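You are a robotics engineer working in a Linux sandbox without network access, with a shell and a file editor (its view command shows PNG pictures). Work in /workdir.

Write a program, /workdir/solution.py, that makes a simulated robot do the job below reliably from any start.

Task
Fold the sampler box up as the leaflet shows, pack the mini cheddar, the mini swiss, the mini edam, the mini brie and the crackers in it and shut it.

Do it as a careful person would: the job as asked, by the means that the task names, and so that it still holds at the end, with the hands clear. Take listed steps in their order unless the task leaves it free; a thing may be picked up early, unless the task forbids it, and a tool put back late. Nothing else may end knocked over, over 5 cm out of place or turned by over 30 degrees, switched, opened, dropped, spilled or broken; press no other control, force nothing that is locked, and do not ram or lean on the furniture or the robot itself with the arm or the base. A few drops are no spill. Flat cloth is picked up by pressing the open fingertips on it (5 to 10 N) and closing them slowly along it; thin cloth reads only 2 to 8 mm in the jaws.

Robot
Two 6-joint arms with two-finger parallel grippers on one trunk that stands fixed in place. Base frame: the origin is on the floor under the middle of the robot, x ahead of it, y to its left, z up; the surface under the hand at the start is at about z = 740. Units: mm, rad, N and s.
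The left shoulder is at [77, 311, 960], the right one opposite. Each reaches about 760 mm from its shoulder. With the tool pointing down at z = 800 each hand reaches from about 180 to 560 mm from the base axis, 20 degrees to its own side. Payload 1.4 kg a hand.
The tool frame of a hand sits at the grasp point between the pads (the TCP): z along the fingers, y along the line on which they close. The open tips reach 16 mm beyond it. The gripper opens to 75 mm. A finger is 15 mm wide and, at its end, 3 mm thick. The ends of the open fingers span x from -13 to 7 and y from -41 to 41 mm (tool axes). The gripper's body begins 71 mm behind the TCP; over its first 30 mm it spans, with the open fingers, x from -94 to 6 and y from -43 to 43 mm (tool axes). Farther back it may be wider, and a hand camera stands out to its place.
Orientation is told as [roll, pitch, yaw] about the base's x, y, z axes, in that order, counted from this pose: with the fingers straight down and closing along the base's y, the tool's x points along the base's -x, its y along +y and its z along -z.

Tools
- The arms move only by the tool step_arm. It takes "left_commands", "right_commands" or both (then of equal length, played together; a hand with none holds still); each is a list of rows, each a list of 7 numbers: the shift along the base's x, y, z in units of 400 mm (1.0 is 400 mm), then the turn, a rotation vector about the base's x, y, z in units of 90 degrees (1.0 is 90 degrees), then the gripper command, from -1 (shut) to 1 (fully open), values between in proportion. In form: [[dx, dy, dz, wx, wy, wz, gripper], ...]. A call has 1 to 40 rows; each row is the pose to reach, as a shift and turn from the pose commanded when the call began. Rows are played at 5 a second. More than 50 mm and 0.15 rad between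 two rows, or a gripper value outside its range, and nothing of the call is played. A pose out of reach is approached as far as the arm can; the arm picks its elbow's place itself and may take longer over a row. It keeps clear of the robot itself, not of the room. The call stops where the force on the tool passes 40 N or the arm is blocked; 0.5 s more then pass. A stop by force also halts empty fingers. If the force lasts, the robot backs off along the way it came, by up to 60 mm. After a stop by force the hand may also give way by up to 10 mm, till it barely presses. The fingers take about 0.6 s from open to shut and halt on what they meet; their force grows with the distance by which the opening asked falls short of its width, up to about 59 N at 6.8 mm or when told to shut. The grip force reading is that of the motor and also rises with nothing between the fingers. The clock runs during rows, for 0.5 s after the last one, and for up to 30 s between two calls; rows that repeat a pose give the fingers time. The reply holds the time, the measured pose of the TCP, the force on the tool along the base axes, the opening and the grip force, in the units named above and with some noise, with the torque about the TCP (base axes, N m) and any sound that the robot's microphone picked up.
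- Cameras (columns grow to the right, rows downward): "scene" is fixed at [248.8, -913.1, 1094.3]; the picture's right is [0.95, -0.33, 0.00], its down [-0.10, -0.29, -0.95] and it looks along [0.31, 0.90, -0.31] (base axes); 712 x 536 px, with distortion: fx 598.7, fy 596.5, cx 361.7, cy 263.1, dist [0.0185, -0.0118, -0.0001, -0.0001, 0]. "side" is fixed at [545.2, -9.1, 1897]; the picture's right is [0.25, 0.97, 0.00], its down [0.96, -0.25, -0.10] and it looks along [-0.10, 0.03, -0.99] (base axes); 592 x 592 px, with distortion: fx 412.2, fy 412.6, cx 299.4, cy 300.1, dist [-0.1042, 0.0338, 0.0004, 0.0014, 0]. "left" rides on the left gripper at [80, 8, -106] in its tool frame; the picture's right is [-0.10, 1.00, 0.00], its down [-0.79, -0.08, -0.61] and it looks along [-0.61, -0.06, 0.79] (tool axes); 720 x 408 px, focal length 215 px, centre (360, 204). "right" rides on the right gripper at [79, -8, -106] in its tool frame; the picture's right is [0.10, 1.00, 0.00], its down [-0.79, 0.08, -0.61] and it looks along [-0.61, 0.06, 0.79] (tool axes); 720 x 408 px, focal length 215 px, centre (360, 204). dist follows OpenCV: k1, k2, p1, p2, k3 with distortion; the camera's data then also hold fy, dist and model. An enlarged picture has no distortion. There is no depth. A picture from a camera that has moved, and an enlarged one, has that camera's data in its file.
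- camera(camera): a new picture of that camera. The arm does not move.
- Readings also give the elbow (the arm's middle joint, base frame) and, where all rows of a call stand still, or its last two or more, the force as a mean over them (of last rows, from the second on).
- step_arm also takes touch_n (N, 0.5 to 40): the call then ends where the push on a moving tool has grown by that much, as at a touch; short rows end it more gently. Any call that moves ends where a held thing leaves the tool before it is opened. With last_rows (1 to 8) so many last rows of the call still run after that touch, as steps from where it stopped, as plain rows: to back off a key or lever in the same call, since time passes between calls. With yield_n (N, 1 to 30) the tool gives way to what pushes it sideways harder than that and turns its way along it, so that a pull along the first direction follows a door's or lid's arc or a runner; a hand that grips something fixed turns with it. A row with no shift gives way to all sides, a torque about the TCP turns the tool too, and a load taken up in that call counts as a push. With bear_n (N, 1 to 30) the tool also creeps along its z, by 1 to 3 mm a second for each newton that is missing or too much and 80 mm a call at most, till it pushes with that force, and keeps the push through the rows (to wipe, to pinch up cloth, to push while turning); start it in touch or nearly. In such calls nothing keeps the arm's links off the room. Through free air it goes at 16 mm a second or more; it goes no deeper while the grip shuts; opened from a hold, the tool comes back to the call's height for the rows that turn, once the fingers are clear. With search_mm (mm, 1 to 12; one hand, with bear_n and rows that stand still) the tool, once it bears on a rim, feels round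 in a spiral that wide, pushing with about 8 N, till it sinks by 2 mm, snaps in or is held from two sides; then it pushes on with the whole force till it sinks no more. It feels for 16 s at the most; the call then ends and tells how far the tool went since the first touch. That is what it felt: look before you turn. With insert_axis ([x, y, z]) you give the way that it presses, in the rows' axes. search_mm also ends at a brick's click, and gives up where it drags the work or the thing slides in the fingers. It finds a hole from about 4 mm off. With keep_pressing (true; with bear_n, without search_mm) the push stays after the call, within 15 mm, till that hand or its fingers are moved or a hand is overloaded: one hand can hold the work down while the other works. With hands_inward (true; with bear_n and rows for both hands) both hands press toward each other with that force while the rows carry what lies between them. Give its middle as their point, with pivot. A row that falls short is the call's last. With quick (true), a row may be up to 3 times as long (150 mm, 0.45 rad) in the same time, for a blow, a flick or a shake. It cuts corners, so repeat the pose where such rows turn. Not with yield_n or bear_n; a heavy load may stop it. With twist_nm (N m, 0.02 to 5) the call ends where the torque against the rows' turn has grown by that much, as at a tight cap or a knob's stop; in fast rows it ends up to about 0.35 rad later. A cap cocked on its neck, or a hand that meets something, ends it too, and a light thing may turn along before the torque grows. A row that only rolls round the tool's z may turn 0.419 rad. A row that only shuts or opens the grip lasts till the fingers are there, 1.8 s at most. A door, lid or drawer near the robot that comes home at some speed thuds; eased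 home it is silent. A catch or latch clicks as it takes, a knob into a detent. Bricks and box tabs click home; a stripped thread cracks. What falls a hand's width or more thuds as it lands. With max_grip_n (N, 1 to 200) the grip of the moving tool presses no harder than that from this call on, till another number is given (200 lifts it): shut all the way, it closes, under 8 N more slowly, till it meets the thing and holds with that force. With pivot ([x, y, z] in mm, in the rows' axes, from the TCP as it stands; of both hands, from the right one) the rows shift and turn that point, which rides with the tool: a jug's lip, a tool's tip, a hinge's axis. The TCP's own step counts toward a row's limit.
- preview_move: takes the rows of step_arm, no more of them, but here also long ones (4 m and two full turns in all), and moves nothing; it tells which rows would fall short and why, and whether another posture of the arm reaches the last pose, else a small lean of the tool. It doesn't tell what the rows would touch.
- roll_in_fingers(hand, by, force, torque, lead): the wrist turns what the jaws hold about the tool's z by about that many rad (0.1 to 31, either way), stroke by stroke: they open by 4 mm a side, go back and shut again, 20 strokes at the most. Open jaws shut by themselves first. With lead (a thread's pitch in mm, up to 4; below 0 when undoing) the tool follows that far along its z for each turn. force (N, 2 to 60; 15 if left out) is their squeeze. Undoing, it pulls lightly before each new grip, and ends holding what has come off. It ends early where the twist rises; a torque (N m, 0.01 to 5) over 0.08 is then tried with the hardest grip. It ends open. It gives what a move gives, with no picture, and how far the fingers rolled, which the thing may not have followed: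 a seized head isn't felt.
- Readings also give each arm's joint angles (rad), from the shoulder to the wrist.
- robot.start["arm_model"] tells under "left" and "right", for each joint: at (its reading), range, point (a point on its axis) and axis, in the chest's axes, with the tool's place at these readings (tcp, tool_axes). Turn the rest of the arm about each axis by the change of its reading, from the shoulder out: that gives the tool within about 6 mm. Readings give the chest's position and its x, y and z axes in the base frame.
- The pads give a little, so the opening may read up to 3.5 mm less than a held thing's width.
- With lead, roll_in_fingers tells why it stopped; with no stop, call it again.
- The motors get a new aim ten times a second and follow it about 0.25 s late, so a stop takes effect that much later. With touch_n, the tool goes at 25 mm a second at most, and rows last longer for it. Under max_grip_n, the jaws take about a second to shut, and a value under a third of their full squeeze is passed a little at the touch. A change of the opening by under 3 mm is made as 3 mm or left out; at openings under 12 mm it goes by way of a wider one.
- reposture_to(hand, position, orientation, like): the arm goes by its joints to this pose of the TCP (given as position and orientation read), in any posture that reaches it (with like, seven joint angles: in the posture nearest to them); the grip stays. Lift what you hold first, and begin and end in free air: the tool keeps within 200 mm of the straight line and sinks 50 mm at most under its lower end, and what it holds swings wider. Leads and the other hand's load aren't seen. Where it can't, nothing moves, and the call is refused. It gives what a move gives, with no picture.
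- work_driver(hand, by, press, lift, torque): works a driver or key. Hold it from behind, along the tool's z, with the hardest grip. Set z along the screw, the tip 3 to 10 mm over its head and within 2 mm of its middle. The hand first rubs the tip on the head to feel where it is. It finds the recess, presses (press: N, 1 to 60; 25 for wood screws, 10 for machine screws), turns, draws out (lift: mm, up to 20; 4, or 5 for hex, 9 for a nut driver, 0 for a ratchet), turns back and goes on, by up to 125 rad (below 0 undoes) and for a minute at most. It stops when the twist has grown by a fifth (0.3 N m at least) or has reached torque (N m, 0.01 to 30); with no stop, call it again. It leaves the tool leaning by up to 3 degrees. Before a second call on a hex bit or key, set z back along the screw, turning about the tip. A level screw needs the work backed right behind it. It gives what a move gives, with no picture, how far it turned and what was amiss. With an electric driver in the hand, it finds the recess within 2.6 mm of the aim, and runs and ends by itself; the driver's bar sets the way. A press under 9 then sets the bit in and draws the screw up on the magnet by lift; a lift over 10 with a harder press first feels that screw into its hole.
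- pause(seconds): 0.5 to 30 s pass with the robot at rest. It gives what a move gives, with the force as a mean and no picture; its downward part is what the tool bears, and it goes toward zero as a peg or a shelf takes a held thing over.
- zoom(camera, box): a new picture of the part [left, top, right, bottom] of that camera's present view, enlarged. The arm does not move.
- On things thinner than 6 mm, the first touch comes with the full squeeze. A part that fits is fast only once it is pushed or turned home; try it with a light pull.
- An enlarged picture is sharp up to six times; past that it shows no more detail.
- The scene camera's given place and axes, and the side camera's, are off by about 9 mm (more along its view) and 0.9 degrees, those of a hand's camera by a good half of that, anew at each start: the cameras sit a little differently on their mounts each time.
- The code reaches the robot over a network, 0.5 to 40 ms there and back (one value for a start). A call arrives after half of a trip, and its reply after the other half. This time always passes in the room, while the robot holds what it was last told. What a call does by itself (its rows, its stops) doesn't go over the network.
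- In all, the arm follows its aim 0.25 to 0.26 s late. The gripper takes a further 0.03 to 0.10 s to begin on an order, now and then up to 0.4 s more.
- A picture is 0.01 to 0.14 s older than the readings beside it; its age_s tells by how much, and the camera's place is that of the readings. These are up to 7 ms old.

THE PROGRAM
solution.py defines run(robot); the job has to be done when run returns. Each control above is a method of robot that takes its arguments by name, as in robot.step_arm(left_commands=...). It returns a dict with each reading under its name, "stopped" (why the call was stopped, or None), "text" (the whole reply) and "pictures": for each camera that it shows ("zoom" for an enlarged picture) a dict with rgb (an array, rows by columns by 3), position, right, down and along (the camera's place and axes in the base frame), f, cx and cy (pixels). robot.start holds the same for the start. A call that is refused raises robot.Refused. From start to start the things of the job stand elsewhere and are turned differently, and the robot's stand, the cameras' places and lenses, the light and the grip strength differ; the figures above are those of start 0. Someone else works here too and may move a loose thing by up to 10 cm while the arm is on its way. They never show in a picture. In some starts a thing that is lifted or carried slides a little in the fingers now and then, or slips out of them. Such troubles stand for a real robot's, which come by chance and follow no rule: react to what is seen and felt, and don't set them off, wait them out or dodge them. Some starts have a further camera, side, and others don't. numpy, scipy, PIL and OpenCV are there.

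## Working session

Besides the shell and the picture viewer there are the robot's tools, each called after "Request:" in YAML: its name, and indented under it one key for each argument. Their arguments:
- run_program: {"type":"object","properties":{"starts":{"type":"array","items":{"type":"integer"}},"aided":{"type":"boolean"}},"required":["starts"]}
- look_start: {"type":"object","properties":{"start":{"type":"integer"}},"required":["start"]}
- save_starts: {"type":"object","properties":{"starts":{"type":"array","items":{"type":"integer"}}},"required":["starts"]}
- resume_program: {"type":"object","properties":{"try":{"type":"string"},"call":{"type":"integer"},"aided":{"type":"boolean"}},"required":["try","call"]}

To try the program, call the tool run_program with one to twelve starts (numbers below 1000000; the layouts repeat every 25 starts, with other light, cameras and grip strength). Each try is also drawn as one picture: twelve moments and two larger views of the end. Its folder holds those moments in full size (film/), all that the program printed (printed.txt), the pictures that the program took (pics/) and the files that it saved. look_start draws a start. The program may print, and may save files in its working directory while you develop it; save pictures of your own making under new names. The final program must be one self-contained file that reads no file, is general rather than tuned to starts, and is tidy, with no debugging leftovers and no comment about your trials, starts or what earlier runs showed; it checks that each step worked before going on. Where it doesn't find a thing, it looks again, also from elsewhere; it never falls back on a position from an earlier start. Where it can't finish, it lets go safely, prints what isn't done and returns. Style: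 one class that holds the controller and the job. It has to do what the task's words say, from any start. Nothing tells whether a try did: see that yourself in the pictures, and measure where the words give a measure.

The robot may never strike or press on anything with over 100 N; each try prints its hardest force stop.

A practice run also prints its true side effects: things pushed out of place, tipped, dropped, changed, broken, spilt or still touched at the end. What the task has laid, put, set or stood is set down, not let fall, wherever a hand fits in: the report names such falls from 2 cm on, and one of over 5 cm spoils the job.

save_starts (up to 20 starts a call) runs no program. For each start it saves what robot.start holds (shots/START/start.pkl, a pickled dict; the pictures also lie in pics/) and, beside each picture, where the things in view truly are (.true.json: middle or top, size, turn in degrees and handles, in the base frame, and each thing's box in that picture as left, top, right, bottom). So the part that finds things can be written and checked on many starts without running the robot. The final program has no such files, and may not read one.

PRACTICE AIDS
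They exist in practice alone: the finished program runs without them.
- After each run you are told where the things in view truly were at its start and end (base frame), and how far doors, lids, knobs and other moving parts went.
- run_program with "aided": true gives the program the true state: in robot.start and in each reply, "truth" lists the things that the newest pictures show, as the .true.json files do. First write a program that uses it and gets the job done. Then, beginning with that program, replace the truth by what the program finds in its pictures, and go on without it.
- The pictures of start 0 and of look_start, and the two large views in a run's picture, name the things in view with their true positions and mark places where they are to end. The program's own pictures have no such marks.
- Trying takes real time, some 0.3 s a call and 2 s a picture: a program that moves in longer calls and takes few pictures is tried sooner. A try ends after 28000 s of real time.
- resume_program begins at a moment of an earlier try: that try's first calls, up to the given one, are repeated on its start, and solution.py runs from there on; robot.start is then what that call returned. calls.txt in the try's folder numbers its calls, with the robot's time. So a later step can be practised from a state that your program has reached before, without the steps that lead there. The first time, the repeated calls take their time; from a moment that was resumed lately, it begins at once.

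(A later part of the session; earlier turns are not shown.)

```bash
cd /workdir && ls && ls src dev && wc -l src/*.py && cat src/geometry.py
```

```text
dev
pics
runs
shots
solution.py
src
start0
dev:
__pycache__
band.py
core.py
crop.py
d2.py
dry.py
errmodel.py
errmodel2.py
exp.py
f2.py
f3.py
feas.py
feas.txt
furn.pkl
geo.py
guard2.pkl
handfit.py
hf11.pkl
hf4.pkl
hf7.pkl
ident.py
jc.py
job.py
lab.py
lay.py
lib.py
m.png
m2.png
model.py
montage.py
pack.py
par.sh
pic.py
plan.py
rect.png
rect.py
t1.py
t2.py
t3.py
t4.py
t5.py
t6.py
t7.py
t8.py
t_cal.py
t_core.py
t_edge.py
t_g4.py
t_guard.py
t_guard2.py
t_guard3.py
t_plan.py
t_tips.py
tb.py
tips.py
tl.py
truths.py
vision.py
why.py

src:
geometry.py
job.py
planner.py
rig.py
sight.py
strokes.py
vision.py
  419 src/geometry.py
  394 src/job.py
  155 src/planner.py
  196 src/rig.py
  116 src/sight.py
  370 src/strokes.py
  176 src/vision.py
 1826 total
import re
from contextlib import suppress
from copy import copy
from functools import partial
from itertools import islice, product
from types import SimpleNamespace

import cv2
import numpy as np
from scipy.optimize import least_squares
from scipy.spatial.transform import Rotation

HANDS = ("left", "right")
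OTHER = {"left": "right", "right": "left"}
TABLE = 740.0
AHEAD, ACROSS, UP = np.eye(3)
LEVEL = np.array([1.0, 1.0, 0.0])
rad = np.radians


class Setback(Exception):
    """A step did not go as planned."""


class Stuck(Exception):
    """The job cannot be finished."""


# ------------------------------------------------------------------ vectors
# Where a batch is worked on at once, a number becomes a column (n, 1) and a vector an array (n, 3).


def vec(*parts):
    return np.concatenate(np.broadcast_arrays(*map(np.atleast_1d, parts)), -1).astype(float)


def dot(a, b):
    return np.sum(a * b, -1, keepdims=True)


def norm(v):
    return np.linalg.norm(v, axis=-1)


def unit(v):
    return v / np.maximum(norm(v), 1e-12)[..., None]


def sin(degrees):
    return np.sin(rad(degrees))


def cos(degrees):
    return np.cos(rad(degrees))


def wrapped(angle):
    return (angle + np.pi) % (2 * np.pi) - np.pi


def ramp(value, low, high):
    return np.clip((value - low) / (high - low), 0, 1)


def turn(v):
    return Rotation.from_rotvec(np.reshape(v, (-1, 3))).as_matrix().reshape(*np.shape(v), 3)


def turn_of(R):
    return Rotation.from_matrix(R).as_rotvec()


def running_turns(R):
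    """Rotation vectors of a smooth sequence of rotations, without a jump at half a turn."""
    turns = turn_of(R)
    for i in range(1, len(turns)):
        if norm(turns[i] - turns[i - 1]) > np.pi:
            turns[i] -= 2 * np.pi * unit(turns[i])
    return turns


def apply(R, v):
    return (R @ np.asarray(v, float)[..., None])[..., 0]


def nearest_rotation(M):
    u, _, vt = np.linalg.svd(M)
    return u @ vt


def angle_about(axis, a, b):
    return np.arctan2(dot(axis, np.cross(a, b)), dot(a, b) - dot(a, axis) * dot(b, axis))


def changed(thing, **fields):
    return SimpleNamespace(**{**vars(thing), **fields})


# ------------------------------------------------------------------ the box and the goods
# A place is (x, y, yaw) on the table. In the box's own frame, x runs across it and y toward the lid.

CARD = 3.0
ITEM_HEIGHT = 22.0
LEAFLET = SimpleNamespace(width=427.0, length=275.0, slope=53.0)


def mirrored(outline, sx, sy=1):
    points = [(sx * x, sy * y) for x, y in outline]
    return points if sx * sy > 0 else points[::-1]


def symmetric(half):
    return half + mirrored(half, -1)


def blank_panels():
    """The panels of the flat blank, each with its parent, a point and the axis of its crease, and its outline."""
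    side = [(96.5, -98.2), (149.8, -98.2), (149.8, 98.2), (96.5, 98.2)]
    ear = [(99.7, 98.2), (147.7, 98.2), (147.7, 138.6), (137.5, 158.2), (99.7, 158.2)]
    wing = [(91.8, 161.2), (100.5, 162.8), (109.5, 168.3), (118.8, 178.5), (127.5, 191.5),
            (136.8, 210), (136.8, 322.5), (91.8, 341.2)]
    inner = [(35.3, -212.6), (39, -215.7), (68, -215.7), (71.7, -212.6), (90.5, -212.6), (93.7, -161.3)]
    panels = {
        "base": (None, (0, 0), (0, 0), symmetric([(96.5, -101.6), (96.5, 101.5)])),
        "front": ("base", (0, -101.6), (-1, 0), symmetric([(98, -154.7), (98, -101.6)])),
        "top": ("front", (0, -154.7), (-1, 0), symmetric([(93.7, -161.3), (94, -154.7)])),
        "inner": ("top", (0, -161.3), (-1, 0), symmetric(inner)),
        "back": ("base", (0, 101.5), (1, 0), symmetric([(96.5, 101.5), (96.5, 154.4)])),
        "lid": ("back", (0, 154.4), (1, 0), symmetric([(92.5, 154.4), (92.5, 347.5)])),
        "flap": ("lid", (0, 347.5), (1, 0), symmetric([(87.3, 347.5), (75.2, 392)])),
    }
    for s, tag in ((1, "+"), (-1, "-")):
        panels["side" + tag] = ("base", (96.5 * s, 0), (0, -s), mirrored(side, s))
        panels["front ear" + tag] = ("side" + tag, (0, -98.2), (-1, 0), mirrored(ear, s, -1))
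        panels["back ear" + tag] = ("side" + tag, (0, 98.2), (1, 0), mirrored(ear, s))
        panels["wing" + tag] = ("lid", (91.8 * s, 0), (0, -s), mirrored(wing, s))
    return {name: SimpleNamespace(parent=parent, point=vec(*point, 0), axis=vec(*axis, 0), out=np.cross(UP, vec(*axis, 0)),
                                  outline=np.array(outline, np.float32))
            for name, (parent, point, axis, outline) in panels.items()}


def cuboid(length, width):
    return SimpleNamespace(outline=np.array(symmetric([(length / 2, -width / 2), (length / 2, width / 2)])),
                           grip=0.0, width=width, turns=(0, 180))


def wedge(width):
    half = [(-37, -6.5), (29, -width / 2), (37, -13.5)]
    return SimpleNamespace(outline=np.array(half + mirrored(half, 1, -1)), grip=8.0, width=0.85 * width, turns=(0,))


PANELS = blank_panels()
CREASES = list(PANELS)[1:]
SIDES, WINGS = ("side+", "side-"), ("wing+", "wing-")
EARS = ("front ear+", "front ear-", "back ear+", "back ear-")
ROLLED = ("front", "top", "inner")
ITEMS = {"crackers": cuboid(75, 42), "edam": wedge(46), "swiss": wedge(46), "brie": wedge(48), "cheddar": cuboid(66, 40)}


def frame_at(place):
    place = np.asarray(place, float)
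    return turn(UP * place[..., 2:3]), place * LEVEL + TABLE * UP


def panel_frames(place, angles):
    """Axes and origin of each panel's mid-plane for crease angles in degrees."""
    axes, origin = frame_at(place)
    frames = {"base": (axes, origin + UP * CARD / 2)}
    for name in CREASES:
        panel = PANELS[name]
        R, t = frames[panel.parent]
        axes = R @ turn(panel.axis * rad(angles[name]))
        frames[name] = (axes, t + (R - axes) @ panel.point)
    return frames


def subtree(name):
    return [name] + [n for child in CREASES if PANELS[child].parent == name for n in subtree(child)]


def rest_angle(folded):
    """The angle to which a crease springs back."""
    return max(0.0, 0.59 * (folded - 10))


# A block is a cuboid: (axes, middle, half sizes).


def panel_block(name, frame):
    low, high = PANELS[name].outline.min(0), PANELS[name].outline.max(0)
    return frame[0], frame[1] + frame[0] @ np.r_[(low + high) / 2, 0], np.r_[(high - low) / 2, CARD / 2]


def item_blocks(name, place, margin=1.0):
    (axes, origin), outline = frame_at(place), ITEMS[name].outline
    cuts = np.linspace(outline[:, 0].min(), outline[:, 0].max(), 2 if len(outline) == 4 else 6)
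    edge = np.array(sorted(map(tuple, outline[outline[:, 1] > 0])))
    return [(axes, origin + axes[:, 0] * (a + b) / 2 + UP * ITEM_HEIGHT / 2,
             np.r_[(b - a) / 2, np.interp([a, (a + b) / 2, b], *edge.T).max(), ITEM_HEIGHT / 2] + margin)
            for a, b in zip(cuts, cuts[1:])]


def leaflet_block(place):
    axes, foot = frame_at(place)
    axes = axes @ turn(-ACROSS * rad(LEAFLET.slope))
    return axes, foot + axes @ [LEAFLET.length / 2, 0, -28], vec(LEAFLET.length / 2, LEAFLET.width / 2, 28) + 4


def block_room(block, centres, radii=0.0):
    """Free room between each ball and a block."""
    axes, middle, half = block
    x, y, z = np.moveaxis(np.abs((centres - middle[..., None, :]) @ axes) - half, -1, 0)
    outside = np.sqrt(np.maximum(x, 0) ** 2 + np.maximum(y, 0) ** 2 + np.maximum(z, 0) ** 2)
    return outside + np.minimum(np.maximum(np.maximum(x, y), z), 0) - radii


# ------------------------------------------------------------------ the arms

DOWN = np.diag([-1.0, 1.0, -1.0])
JOINTS = [0, 1, 3, 4, 5, 6]
TIP = 15.0

# The joints' servos: gain (N m / rad), dead band of friction and its growth with load, flex and play.
GAIN = np.array([80.0, 80.0, 80.0, 10.0, 10.0, 10.0])
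BAND = rad([0.38, 0.52, 0.95, 0.78, 0.72, 0.80])
BAND_PER_NM = rad([0.0, 0.10, 0.0, 0.4, 0.6, 0.0])
FLEX_PER_NM = rad([0.06, 0.05, 0.07, 0.6, 0.5, 0.5])
PLAY = rad([0.18, 0.07, 0.03, 0.08, 0.12, 0.11])
HURRY = np.array([0, 0, 0, 0.6, 0.6, 0.6])
STAND_LEAN = rad(-0.8)


def arm_from(model, chest):
    points, axes = np.array(model["point"])[JOINTS] + chest, unit(np.array(model["axis"])[JOINTS])
    return SimpleNamespace(at=np.array(model["at"])[JOINTS], range=np.array(model["range"])[JOINTS], points=points, axes=axes,
                           tcp=np.array(model["tcp"]) + chest, tool=nearest_rotation(np.array(model["tool_axes"]).T),
                           wrist=points[4] + axes[4] * ((points[5] - points[4]) @ axes[4]),
                           offset=np.zeros(6), stand=(np.eye(3), np.zeros(3)))


def forward(arm, q):
    """Tool place and axes, joint points and joint axes for joint angles of shape (..., 6)."""
    steps = turn((q - arm.at)[..., None] * arm.axes)
    R, t = np.broadcast_to(arm.stand[0], q.shape[:-1] + (3, 3)), arm.stand[1]
    points, axes = [], []
    for i in range(6):
        points.append(R @ arm.points[i] + t)
        axes.append(R @ arm.axes[i])
        R = R @ steps[..., i, :, :]
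        t = points[-1] - R @ arm.points[i]
    return R @ arm.tcp + t, R @ arm.tool, np.stack(points, -2), np.stack(axes, -2)


def inverse(arm, p, R):
    """Elbow-up joint angles for poses of the tool, and how far (rad) each stays inside the arm's limits."""
    p, R = (p - arm.stand[1]) @ arm.stand[0], arm.stand[0].T @ R
    normal, foot = arm.axes[1], arm.points[0]
    radial = np.cross(normal, UP)
    wrist = p + R @ (arm.tool.T @ (arm.wrist - arm.tcp))
    swing = angle_about(UP, radial, wrist - foot)
    back = turn(-swing * UP)
    wrist, rest = apply(back, wrist - foot) + foot, back @ R @ arm.tool.T
    tilt_axis = unit(np.cross(normal, rest @ arm.axes[5])) * np.sign(np.cross(normal, arm.axes[5]) @ arm.axes[4])
    pitch = angle_about(normal, arm.axes[4], tilt_axis)
    rest = turn(-pitch * normal) @ rest
    tilt = angle_about(arm.axes[4], arm.axes[5], rest @ arm.axes[5])
    rest = turn(-tilt * arm.axes[4]) @ rest
    roll = angle_about(arm.axes[5], arm.tool[:, 0], rest @ arm.tool[:, 0])

    def flat(v):
        return dot(v, radial) - 1j * dot(v, UP)

    upper, fore = flat(arm.points[2] - arm.points[1]), flat(arm.points[3] - arm.points[2])
    goal = flat(wrist - arm.points[1]) - flat(arm.wrist - arm.points[3]) * np.exp(1j * pitch)
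    cosine = (abs(goal) ** 2 - abs(upper) ** 2 - abs(fore) ** 2) / (2 * abs(upper) * abs(fore))
    bend = np.arccos(np.clip(cosine, -1, 1))
    elbow = bend - np.angle(fore / upper)
    shoulder = np.angle(goal / (upper + fore * np.exp(1j * elbow)))
    middle = arm.range.mean(1)
    q = middle + wrapped(arm.at + vec(swing * arm.axes[0][2], shoulder, elbow, pitch - shoulder - elbow, tilt, roll) - middle)
    return q, np.minimum(joint_room(arm, q), np.where(cosine < 1, bend - 0.2, 0.8 - cosine)[..., 0])


def joint_room(arm, q):
    return np.minimum(q - arm.range[:, 0], arm.range[:, 1] - q).min(-1)


def gravity_torque(arm, q):
    p, R, points, axes = forward(arm, q)
    masses = ((1, (points[..., 1, :] + points[..., 2, :]) / 2, 1.47), (2, (points[..., 2, :] + points[..., 3, :]) / 2, 0.98),
              (3, (points[..., 3, :] + points[..., 4, :]) / 2, 0.47), (4, points[..., 5, :], 0.40),
              (5, p + R @ vec(-35, 0, -90), 0.70))
    lever = np.cross(UP, axes)
    return sum(-9.81e-3 * kg * np.sum(lever * (centre[..., None, :] - points), -1) * (np.arange(6) <= link)
               for link, centre, kg in masses)


def push_offsets(arm, q, pushes):
    """How far the joint commands must lead for the tool to give a force (N) and a torque about the TCP (N mm)."""
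    p, _, points, axes = forward(arm, q)
    torques = np.cross(p[..., None, :] - points, pushes[..., None, :3]) + pushes[..., None, 3:]
    return np.sum(axes * torques, -1) / 1000 * (1 / GAIN + FLEX_PER_NM)


def finger_balls(side):
    """Balls (x, y, z, radius, side) in the tool's frame that fill a shut finger."""
    balls = []
    for z in (14, 8, 1, -8, -19, -32, -52):
        r, heel = 1.5 + 0.15 * (15 - z), np.interp(z, [-44, -35, -20, 0, 16], [-95, -62, -40, -20, -7])
        balls += [(x, side * r, z, r, side) for x in np.linspace(heel + r, 7 - r, int((7 - heel) / max(2 * r, 8)) + 1)]
    return balls


HAND_BALLS = np.array(finger_balls(1) + finger_balls(-1) + [(x, y, -78, 22, 0) for x in (-75, -45, -15) for y in (-22, 22)]
                      + [(-45, 0, z, 32, 0) for z in (-110, -145, -180)]
                      + [(15, 0, -122, 12, 0), (45, 0, -122, 12, 0), (87, 0, -117, 22, 0)])
IS_TIP = HAND_BALLS[:, 2] > 0
GUARD_BALLS = np.array([(-45, 0, -166, 35), (-45, 0, -125, 35), (80, 0, -110, 18)]
                       + [(x, y, -80, 30) for x in (-70, -18) for y in (-20, 20)]
                       + [(-5, y, z, 22) for y in (-20, 20) for z in (0, -40)], float)
CHEST = (np.eye(3), vec(-13, 0, 847.5), vec(187, 430, 47.5))


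def hand_balls(p, R, gap):
    """Centres (..., n, 3) and radii of balls that fill the hand."""
    local = HAND_BALLS[:, :3] + (gap * HAND_BALLS[:, 4] / 2)[..., None] * ACROSS
    return p[..., None, :] + local @ np.swapaxes(R, -1, -2), HAND_BALLS[:, 3]


def arm_balls(arm, q):
    """Balls that cover the arm and half the room that it keeps from the other one."""
    p, R, points, axes = forward(arm, q)
    normal, wrist = axes[..., 1, :], points[..., 4, :]
    shoulder, elbow, fore = (points[..., i, :] - normal * dot(points[..., i, :] - wrist, normal) for i in (1, 2, 3))
    crook = elbow + 30 * np.cross(unit(fore - elbow), normal)
    links = ([(shoulder + u * (elbow - shoulder), 56) for u in (0.5, 0.7, 0.85)] + [(elbow, 68), (fore, 54), (wrist, 48)]
             + [(crook + u * (fore - crook), 45) for u in np.arange(0.15, 0.95, 0.15)] + [((fore + wrist) / 2, 48)])
    hand = p[..., None, :] + GUARD_BALLS[:, :3] @ np.swapaxes(R, -1, -2)
    return np.concatenate([np.stack([c for c, _ in links], -2), hand], -2), np.r_[[r for _, r in links], GUARD_BALLS[:, 3]]


def apart(first, second):
    """Free room between two sets of balls."""
    (a, a_radii), (b, b_radii) = first, second
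    squares = dot(a, a) + np.swapaxes(dot(b, b), -1, -2) - 2 * a @ np.swapaxes(b, -1, -2)
    return (np.sqrt(np.maximum(squares, 0)) - (a_radii[:, None] + b_radii)).min((-1, -2))


def chest_room(balls):
    return block_room(CHEST, *balls)[..., 3:].min(-1)


# ------------------------------------------------------------------ strokes
# A stroke is a list of keys. A key's angles are those that the box's creases have when the hand is there.


def key(tip, R, gap, push=0.0, step=6.0, touch=(0, 0), angles=None, couple=0.0, opening=None):
    """A pose on a stroke: the spot touch (tool x, finger -1, 0 or 1) of the fingertips is at tip and pushes."""
    offset, push = vec(touch[0], touch[1] * gap / 2, TIP), push * np.ones(3)
    wrench = np.concatenate(np.broadcast_arrays(push, np.cross(apply(R, offset), push) + couple), -1)
    return SimpleNamespace(tip=tip, R=R, offset=offset, push=wrench, gap=gap, opening=gap if opening is None else opening,
                           step=step, angles=angles or {})


def key_row(k, i):
    """One key, or several, out of a batch."""
    def row(value):
        return value if np.ndim(value) < 2 else value[i, 0] if np.ndim(i) == 0 and value.shape[1] == 1 else value[i]

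    fields = {name: row(value) for name, value in vars(k).items() if name not in ("R", "angles")}
    return SimpleNamespace(**fields, R=k.R[i] if k.R.ndim > 2 else k.R, angles={name: row(a) for name, a in k.angles.items()})


def raised(k, height, shift=0.0, step=18.0):
    return changed(k, tip=k.tip + height * UP + shift, step=step)


def pushing(k, share):
    return changed(k, push=share * k.push)


def hand_axes(closing, lean=0.0, pitch=0.0, flip=1, skew=0.0):
    """Tool axes with the finger flip on the side closing, the hand leaning to that side and pitched to its camera."""
    closing = apply(turn(UP * rad(skew)), unit(closing * LEVEL))
    along = np.cross(UP, closing)
    upright = np.stack(np.broadcast_arrays(flip * along, flip * closing, -UP), -1)
    return turn(along * rad(lean)) @ upright @ turn(-ACROSS * rad(pitch))


def low_corner(pitch):
    """The tool x of the fingertips' lowest spot."""
    return np.interp(pitch, [-4, 4], [-5, 5.5])


def spread(values, weight=0.0, best=0.0):
    """Choices with their costs."""
    return {v: weight * abs(v - best) for v in values}


def merit(margin):
    return 4 * np.minimum(margin, 1) + 0.5 * np.clip(margin - 1, 0, 1.5)


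def plan_of(strokes=(), margin=-np.inf, cost=0.0):
    """Strokes that go together; a margin of 1 is enough."""
    return SimpleNamespace(strokes=strokes, margin=margin, score=merit(margin) - cost)


def best_plan(plans):
    return max(plans, key=lambda plan: plan.score, default=plan_of())


def best_alone(strokes):
    return best_plan(plan_of([s], s.margin, s.cost) for s in strokes)


def step(label, home, plan, action):
    """A step of the job: home is where the box best lies for it, and plan gives the strokes for action."""
    return SimpleNamespace(label=label, home=home, plan=plan, action=action)
```

```bash
cd /workdir && cat src/rig.py src/planner.py
```

```text
from vision import *


class Rig:
    def __init__(self, robot):
        self.robot, self.reply = robot, robot.start
        chest, models = np.array(robot.start["chest position"]), robot.start["arm_model"]
        self.nominal, self.arms = ({h: arm_from(models[h], chest) for h in HANDS} for _ in range(2))
        self.command = {h: self.read_joints(h) for h in HANDS}
        self.opening = {h: self.gap(h) for h in HANDS}
        self.pushes, self.trim, self.leads = ({h: np.zeros(6) for h in HANDS} for _ in range(3))
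        self.bands = dict.fromkeys(HANDS, BAND)
        self.cameras, self.mounts = robot.start["pictures"], {}
        for name, picture in self.cameras.items():
            R, t = camera_of(picture)
            p, tool = self.read_pose(name) if name in HANDS else (np.zeros(3), np.eye(3))
            self.mounts[name] = (tool.T @ R, tool.T @ (t - p))
        self.fixed = [name for name in self.cameras if name not in HANDS]
        self.place, self.angles = None, dict.fromkeys(CREASES, 0.0)
        self.table, self.furniture, self.items = None, [], {}
        self.carrying, self.working = None, HANDS[0]
        self.tries, self.whim, self.chance = {}, 0.0, np.random.default_rng(0)

    # ---- readings

    def read_pose(self, h):
        return np.array(self.reply[h + "_position"]), Rotation.from_euler("xyz", self.reply[h + "_orientation"]).as_matrix() @ DOWN

    def read_joints(self, h):
        """The read joint angles, refined by the read tool pose."""
        (p, R), q = self.read_pose(h), np.array(self.reply[h + "_joint angles"])[JOINTS]
        here, axes_here, points, axes = forward(self.nominal[h], q)
        J = np.vstack([np.cross(axes, here - points).T, 130 * axes.T])
        return q + np.linalg.solve(J.T @ J + 150 ** 2 * np.eye(6), J.T @ np.r_[p - here, 130 * turn_of(R @ axes_here.T)])

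    def joints(self, h):
        """The true joint angles: the read ones with their offsets, flex and play."""
        q = self.read_joints(h)
        lag = self.command[h] - q
        load = GAIN * (lag - np.clip(lag, -1.5 * BAND, 1.5 * BAND))
        return q + self.arms[h].offset + FLEX_PER_NM * (gravity_torque(self.arms[h], q) - load) - PLAY * np.tanh(2 * lag / BAND)

    def pose(self, h):
        return forward(self.arms[h], self.joints(h))[:2]

    def gap(self, h):
        return self.reply[h + "_finger_gap"]

    def miss(self, h, k):
        p, R = self.pose(h)
        return p + R @ k.offset - k.tip

    def camera_pose(self, name):
        (p, tool), (R, t) = self.pose(name) if name in HANDS else (np.zeros(3), np.eye(3)), self.mounts[name]
        return tool @ R, p + tool @ t

    def look(self, name, points=None, margin=12):
        """A picture and its camera's pose; with points, an enlarged one that frames them."""
        pose = self.camera_pose(name)
        if points is None:
            return self.call("camera", camera=name)["pictures"][name], pose
        size = np.array(self.cameras[name]["rgb"].shape[1::-1], float)
        uv = project(self.cameras[name], pose, np.asarray(points))
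        low, high = np.clip(uv.min(0) - margin, 0, size), np.clip(uv.max(0) + margin, 0, size)
        half = size * np.clip(((high - low) / size).max(), 1 / 6, 1) / 2
        centre = np.clip((low + high) / 2, half, size - half)
        return self.call("zoom", camera=name, box=[int(v) for v in np.r_[centre - half, centre + half]])["pictures"]["zoom"], pose

    # ---- control

    def call(self, name, **arguments):
        try:
            reply = getattr(self.robot, name)(**arguments)
        except self.robot.Refused as refusal:
            raise Setback(str(refusal)) from refusal
        if "left_position" in reply:
            self.reply = reply
        return reply

    def commands_for(self, h, path, pushes=None):
        """Joint commands that lead the true joints along path against friction and give the pushes."""
        arm, here = self.arms[h], self.joints(h)
        weight = gravity_torque(arm, path)
        leads = []
        for q in path:
            moving = np.abs(q - here) > rad(0.08)
            self.leads[h] = np.where(moving, np.sign(q - here), 0.7 * self.leads[h])
            here = np.where(moving, q, here)
            leads.append(self.leads[h])
        commands = (path - arm.offset - FLEX_PER_NM * weight + self.trim[h]
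                    + np.array(leads) * (self.bands[h] + BAND_PER_NM * np.abs(weight) + PLAY)
                    + (0 if pushes is None else push_offsets(arm, path, pushes)))
        commands[:-1] += HURRY * np.diff(path, axis=0)
        return np.clip(commands, arm.range[:, 0] + 0.01, arm.range[:, 1] - 0.01)

    def learn(self, h, before, most=7.0, unloaded=False):
        """Take from the last move what the joints need beyond their friction, up to a force of most (N)."""
        arm, q = self.arms[h], self.read_joints(h)
        band = self.bands[h] + BAND_PER_NM * np.abs(gravity_torque(arm, q))
        stretch = 1 + GAIN * FLEX_PER_NM
        drive = self.command[h] - q - (push_offsets(arm, q, self.pushes[h]) + self.trim[h]) / stretch
        way = np.sign(self.leads[h]) * ((q - before) * self.leads[h] > rad(0.15))
        surplus = np.where(way != 0, drive - way * band, drive - np.clip(drive, -band, band))
        if unloaded:
            self.bands[h] = np.clip(self.bands[h] + 0.15 * way * surplus, 0.5 * BAND, 2 * BAND)
        p, _, points, axes = forward(arm, q)
        limit = most * norm(np.cross(axes, p - points)) / 1000 / GAIN + rad(0.5)
        self.trim[h] = np.clip(self.trim[h] + 0.75 * stretch * surplus, -limit, limit)

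    def play(self, plans, hold=0, **options):
        """Play {hand: (joint commands, openings)} in step, with hold more rows at the end."""
        count = max(len(q) for q, _ in plans.values())
        todo = {h: np.c_[q, np.broadcast_to(gaps, len(q))][np.minimum(np.arange(count + hold), len(q) - 1)]
                for h, (q, gaps) in plans.items()}
        for _ in range(30):
            todo, arguments = self.split_rows(todo), {}
            for h, rows in todo.items():
                (p0, R0), (p, R) = (forward(self.nominal[h], q)[:2] for q in (self.command[h], rows[:40, :6]))
                arguments[h + "_commands"] = np.c_[(p - p0) / 400, running_turns(R @ R0.T) / (np.pi / 2),
                                                   np.clip(rows[:40, 6] / 37.5 - 1, -1, 1)].tolist()
            if "short" in self.call("preview_move", **arguments)["text"]:
                raise Setback("the arm has no room for its move")
            stopped, played = self.call("step_arm", **arguments, **options)["stopped"], len(p)
            if stopped:
                played = min(int(re.search(r"row (\d+)|$", stopped).group(1) or played), played) - 1
            for h, rows in todo.items():
                self.command[h], self.opening[h] = rows[max(played - 1, 0), :6], rows[max(played - 1, 0), 6]
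                todo[h] = rows[played:]
            if stopped:
                # A stop cancels the lead of both hands. Card that slips from the fingers is no reason to give up.
                wanted, self.command = self.command, {h: self.read_joints(h) for h in HANDS}
                if self.carrying or "left the tool" not in stopped:
                    self.pushes, self.trim = ({h: np.zeros(6) for h in HANDS} for _ in range(2))
                    raise Setback(stopped)
                for h in set(HANDS) - set(todo):
                    self.play({h: (wanted[h][None], self.opening[h])}, 1)
            if not any(map(len, todo.values())):
                return
        raise Setback("the arm keeps stopping")

    def split_rows(self, todo):
        table = {h: np.vstack([np.r_[self.command[h], self.opening[h]], rows]) for h, rows in todo.items()}
        parts = 1
        for h, rows in table.items():
            p, R = forward(self.arms[h], rows[:, :6])[:2]
            turns = norm(turn_of(R[1:] @ R[:-1].transpose(0, 2, 1)))
            parts = np.maximum(parts, np.ceil(np.maximum(norm(np.diff(p, axis=0)) / 45, turns / 0.14)))
        times = np.concatenate([i + np.arange(1, n + 1) / n for i, n in enumerate(parts)])
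        return {h: np.array([np.interp(times, np.arange(len(rows)), c) for c in rows.T]).T for h, rows in table.items()}

    def joint_line(self, h, start, goal):
        p, R = forward(self.arms[h], np.linspace(start, goal, 9))[:2]
        span = max(norm(np.diff(p, axis=0)).max() / 32, norm(turn_of(R[1:] @ R[:-1].transpose(0, 2, 1))).max() / 0.125)
        return np.linspace(start, goal, int(8 * span) + 2)[1:]

    def path_for(self, h, keys):
        """Joint angles, pushes and openings that lead from the present pose through the keys."""
        (p, R), gap, push = self.pose(h), self.opening[h], self.pushes[h]
        rows = []
        for k in keys:
            start, spin = p + R @ k.offset, turn_of(k.R @ R.T)
            count = int(max(1, norm(k.tip - start) / k.step, norm(spin) / 0.1, norm((k.push - push)[:3]) / 7) + 0.7)
            for u in np.arange(1, count + 1) / count:
                axes = turn(spin * u) @ R
                rows.append((start + (k.tip - start) * u - axes @ k.offset, axes, gap + (k.opening - gap) * u, push + (k.push - push) * u))
            p, R, gap, push = k.tip - k.R @ k.offset, k.R, k.opening, k.push
        p, R, gaps, pushes = map(np.array, zip(*rows))
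        return inverse(self.arms[h], p, R)[0], pushes, gaps

    def follow(self, strokes, hold=0, every=0, unloaded=False, most=7.0, patience=0, **options):
        """Lead hands through their keys; with every, correct the lead after each so many rows and wait for a late hand."""
        paths = {h: self.path_for(h, keys) for h, keys in strokes.items()}
        count = max(len(path[0]) for path in paths.values())
        for rows in np.array_split(np.arange(count), -(-count // every) if every else 1):
            for _ in range(1 + patience):
                plans, aims, before = {}, {}, {h: self.read_joints(h) for h in paths}
                for h, path in paths.items():
                    q, pushes, gaps = (part[np.minimum(rows, len(part) - 1)] for part in path)
                    plans[h], self.pushes[h] = (self.commands_for(h, q, pushes), gaps), pushes[-1]
                    aims[h] = forward(self.arms[h], q[-1])[0]
                self.play(plans, hold * (rows[-1] == count - 1), **options)
                for h in paths if every else ():
                    self.learn(h, before[h], most, unloaded)
                late = max(norm(self.pose(h)[0] - aims[h]) for h in paths)
                if late < 4.5:
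                    break
                rows = rows[-1:]
            if patience and late > 18:
                raise Setback("the hand is held off its way")

    def settle(self, h, k, tolerance=1.0, tries=4, unloaded=True, most=7.0):
        """Take out what friction has left of the way to a key."""
        for _ in range(tries):
            if norm(self.miss(h, k)) < tolerance:
                break
            self.follow({h: [k]}, 1, 8, unloaded, most)
from rig import *


class Planner(Rig):
    # ---- planning

    def frames(self, **angles):
        return panel_frames(self.place, {**self.angles, **angles})

    def spot(self, name, x, y, z=0.0, **angles):
        R, t = self.frames(**angles)[name]
        return t + apply(R, vec(x, y, z))

    def outward(self, name):
        """The way out from a panel's crease when it lies flat."""
        return frame_at(self.place)[0] @ PANELS[name].out

    def obstacles(self, but=None, margin=1.0):
        return self.furniture + [block for name, place in self.items.items() if name not in (but, self.carrying)
                                 for block in item_blocks(name, place, margin)]

    def options(self, h, family, choices, touched=(), pressed=(), blocks=None, keep=40, leeway=7):
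        """The best strokes of a family, over all combinations of its choices ({name: {value: cost}}).

        The fingertips may meet the touched panels, and the whole hand the pressed ones."""
        index = np.indices([len(values) for values in choices.values()]).reshape(len(choices), -1)
        if not index.size:
            return []
        picks = {name: np.reshape(list(values), (len(values), -1))[i].astype(float) for (name, values), i in zip(choices.items(), index)}
        costs = sum(np.array(list(values.values()))[i] for values, i in zip(choices.values(), index))
        costs = costs + self.whim * self.chance.uniform(0, 1, len(costs))
        keys, arm = family(**picks), self.arms[h]

        def gathered(name, *shape):
            return np.stack([np.broadcast_to(getattr(k, name), (len(costs), *shape)) for k in keys], 1)

        R, gap = gathered("R", 3, 3), gathered("gap", 1)
        p = gathered("tip", 3) - apply(R, gathered("offset", 3))
        q, room = inverse(arm, p, R)
        sent = q + push_offsets(arm, q, gathered("push", 6))
        smooth = np.abs(np.diff(q, axis=1)).max((1, 2)) < 1
        margin = np.where(smooth, np.minimum(room, joint_room(arm, sent) + 0.05).min(1) / 0.12, -1)
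        live = np.flatnonzero(margin > 0)
        live = live[np.argsort(costs[live] - merit(margin[live]))][:6 * keep]
        if not len(live):
            return []
        room = chest_room(arm_balls(arm, sent[live])).min(1) * 4 / 22
        blocks = self.obstacles() if blocks is None else blocks
        for i, k in enumerate(keys):
            centres, radii = hand_balls(p[live, i], R[live, i], gap[live, i])
            room = np.minimum(room, (centres[..., 2] - radii - TABLE)[:, ~IS_TIP].min(1))
            low, high = centres.min(0) - radii[:, None] - 10, centres.max(0) + radii[:, None] + 10
            panels = [(panel_block(name, frame), name in touched)
                      for name, frame in self.frames(**key_row(k, live).angles).items() if name not in pressed]
            for block, touch in panels + [(block, False) for block in blocks]:
                middle, size = np.atleast_2d(block[1]), np.abs(block[0]) @ block[2]
                near = ((low < (middle + size).max(0)) & (high > (middle - size).min(0))).all(1) & ~(IS_TIP & touch)
                if near.any():
                    room = np.minimum(room, block_room(block, centres[:, near], radii[near]).min(1) + leeway * touch)
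        margin[live] = np.minimum(margin[live], room / 4)
        return [SimpleNamespace(hand=h, keys=[key_row(k, i) for k in keys], q=q[i], sent=sent[i], margin=margin[i], cost=costs[i],
                                pick={name: values[i].squeeze()[()] for name, values in picks.items()})
                for i in live[np.argsort(costs[live] - merit(margin[live]))][:keep] if margin[i] > 0]

    def swept(self, keys):
        """Blocks that fill the room which the panels pass through during a stroke."""
        last, blocks = self.frames(), []
        for k in keys:
            for name, frame in self.frames(**k.angles).items():
                if np.abs(frame[0] - last[name][0]).max() > 0.15:
                    R, middle, half = panel_block(name, frame)
                    blocks.append((R, middle, half + 4))
                    last[name] = frame
        return blocks

    def best_pair(self, movers, holders, cost=None, during=slice(None)):
        """The stroke and the other hand's hold that go best together."""
        best = plan_of()
        if not movers or not holders:
            return best
        held = [arm_balls(self.arms[holders[0].hand], np.array([getattr(o, name)[-1] for o in holders])) for name in ("q", "sent")]
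        for mover in movers:
            margin = np.minimum(mover.margin, [o.margin for o in holders])
            costs = mover.cost + np.array([o.cost + (cost(mover, o) if cost else 0) for o in holders])
            live = np.flatnonzero(merit(margin) - costs > best.score)
            if len(live):
                for q, (centres, radii), spare in zip((mover.q[during], mover.sent[during]), held, (0, 25)):
                    some = q[np.linspace(0, len(q) - 1, 5).astype(int)]
                    room = apart(arm_balls(self.arms[mover.hand], some), (centres[live, None], radii)).min(1)
                    margin[live] = np.minimum(margin[live], (room - spare) / 22)
                i = live[(merit(margin) - costs)[live].argmax()]
                best = best_plan([best, plan_of([mover, holders[i]], margin[i], costs[i])])
        return best

    def transit_room(self, h, q, gap):
        """Free room of postures (..., 6) from the table, the box, other things, the chest and the other arm."""
        arm, other = self.arms[h], OTHER[h]
        links, (p, R) = arm_balls(arm, q), forward(arm, q)[:2]
        centres, radii = hand_balls(p, R, gap)
        centres, radii = np.concatenate([centres, links[0][..., 3:13, :]], -2), np.r_[radii, links[1][3:13] - 12]
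        if self.carrying:
            centres, radii = np.concatenate([centres, (p + 5 * R[..., 2])[..., None, :]], -2), np.r_[radii, 38]
        room = np.minimum((centres[..., 2] - radii).min(-1) - TABLE - 10, chest_room(links) + 8)
        for posture, spare in ((self.joints(other), 0), (self.command[other] + self.arms[other].offset, 25)):
            room = np.minimum(room, apart(links, arm_balls(self.arms[other], posture)) - spare)
        for block in self.obstacles() + [panel_block(name, frame) for name, frame in self.frames().items()]:
            low = (centres[..., 2] - radii).min(-1) < block[1][2] + np.abs(block[0][2]) @ block[2] + 25
            room[low] = np.minimum(room[low], block_room(block, centres[low], radii).min(-1))
        return room

    def way_to(self, h, goal, gap):
        """Joint angles that lead to a posture through free air, round about where the straight way is too tight."""
        start, limits = self.joints(h), self.arms[h].range
        u = np.linspace(0, 1, 12)[:, None]
        ends = self.transit_room(h, np.array([start, goal]), gap)
        need = np.minimum(25, np.minimum(ends[0] - 3 + np.linspace(0, 120, 24), ends[1] - 3 + np.linspace(120, 0, 24)))
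        best = (-np.inf, None)
        for scatter in (0, 0.15, 0.3, 0.5, 0.8):
            count = 40 if scatter else 1
            drift = self.chance.normal(0, scatter, (count, 6)) + scatter * np.array([0, -0.8, 0.5, 0, 0, 0])
            vias = np.clip(start + self.chance.uniform(0.2, 0.8, (count, 1)) * (goal - start) + drift, limits[:, 0] + 0.1, limits[:, 1] - 0.1)
            ways = np.concatenate([start + u * (vias[:, None] - start), vias[:, None] + u * (goal - vias[:, None])], 1)
            score = np.minimum((self.transit_room(h, ways, gap) - need).min(1), 0) - norm(drift)
            best = max(best, (score.max(), vias[score.argmax()]), key=lambda b: b[0])
            if best[0] > -2.5:
                break
        self.tightest = best[0]
        return np.vstack([self.joint_line(h, start, best[1]), self.joint_line(h, best[1], goal)])

    def travel(self, h, goal, gap=None, hold=0):
        gap = self.opening[h] if gap is None else gap
        path = self.way_to(h, goal, max(gap, self.opening[h]))
        self.pushes[h], self.trim[h] = np.zeros(6), np.zeros(6)
        self.play({h: (self.commands_for(h, path), gap)}, hold)
        if hold:
            self.learn(h, self.read_joints(h) - (goal - path[-min(len(path), 4)]), unloaded=True)

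    def parked(self, h):
        """A posture beside the work, from which the hand's camera sees it."""
        side = np.sign(self.arms[h].points[0][1])
        return inverse(self.arms[h], vec(270, 430 * side, TABLE + 250), hand_axes(ACROSS, skew=-55 * side))[0]

    def stand_by(self, *hands):
        for h in hands or HANDS:
            if np.abs(self.joints(h) - self.parked(h)).max() > 0.08:
                self.travel(h, self.parked(h), hold=1)

    def withdraw(self, h, *shifts, gap=None):
        """Take the push off a hand and move it straight by the shifts."""
        p, R = self.pose(h)
        self.trim[h] = np.zeros(6)
        here = key(p + R[:, 2] * TIP, R, self.opening[h], step=14)
        opened = changed(here, opening=here.gap if gap is None else gap)
        self.follow({h: [here]}, 1)
        self.follow({h: [opened] * (1 if gap is None else 3) + [raised(opened, 0, shift) for shift in np.cumsum(shifts, 0)]})
```

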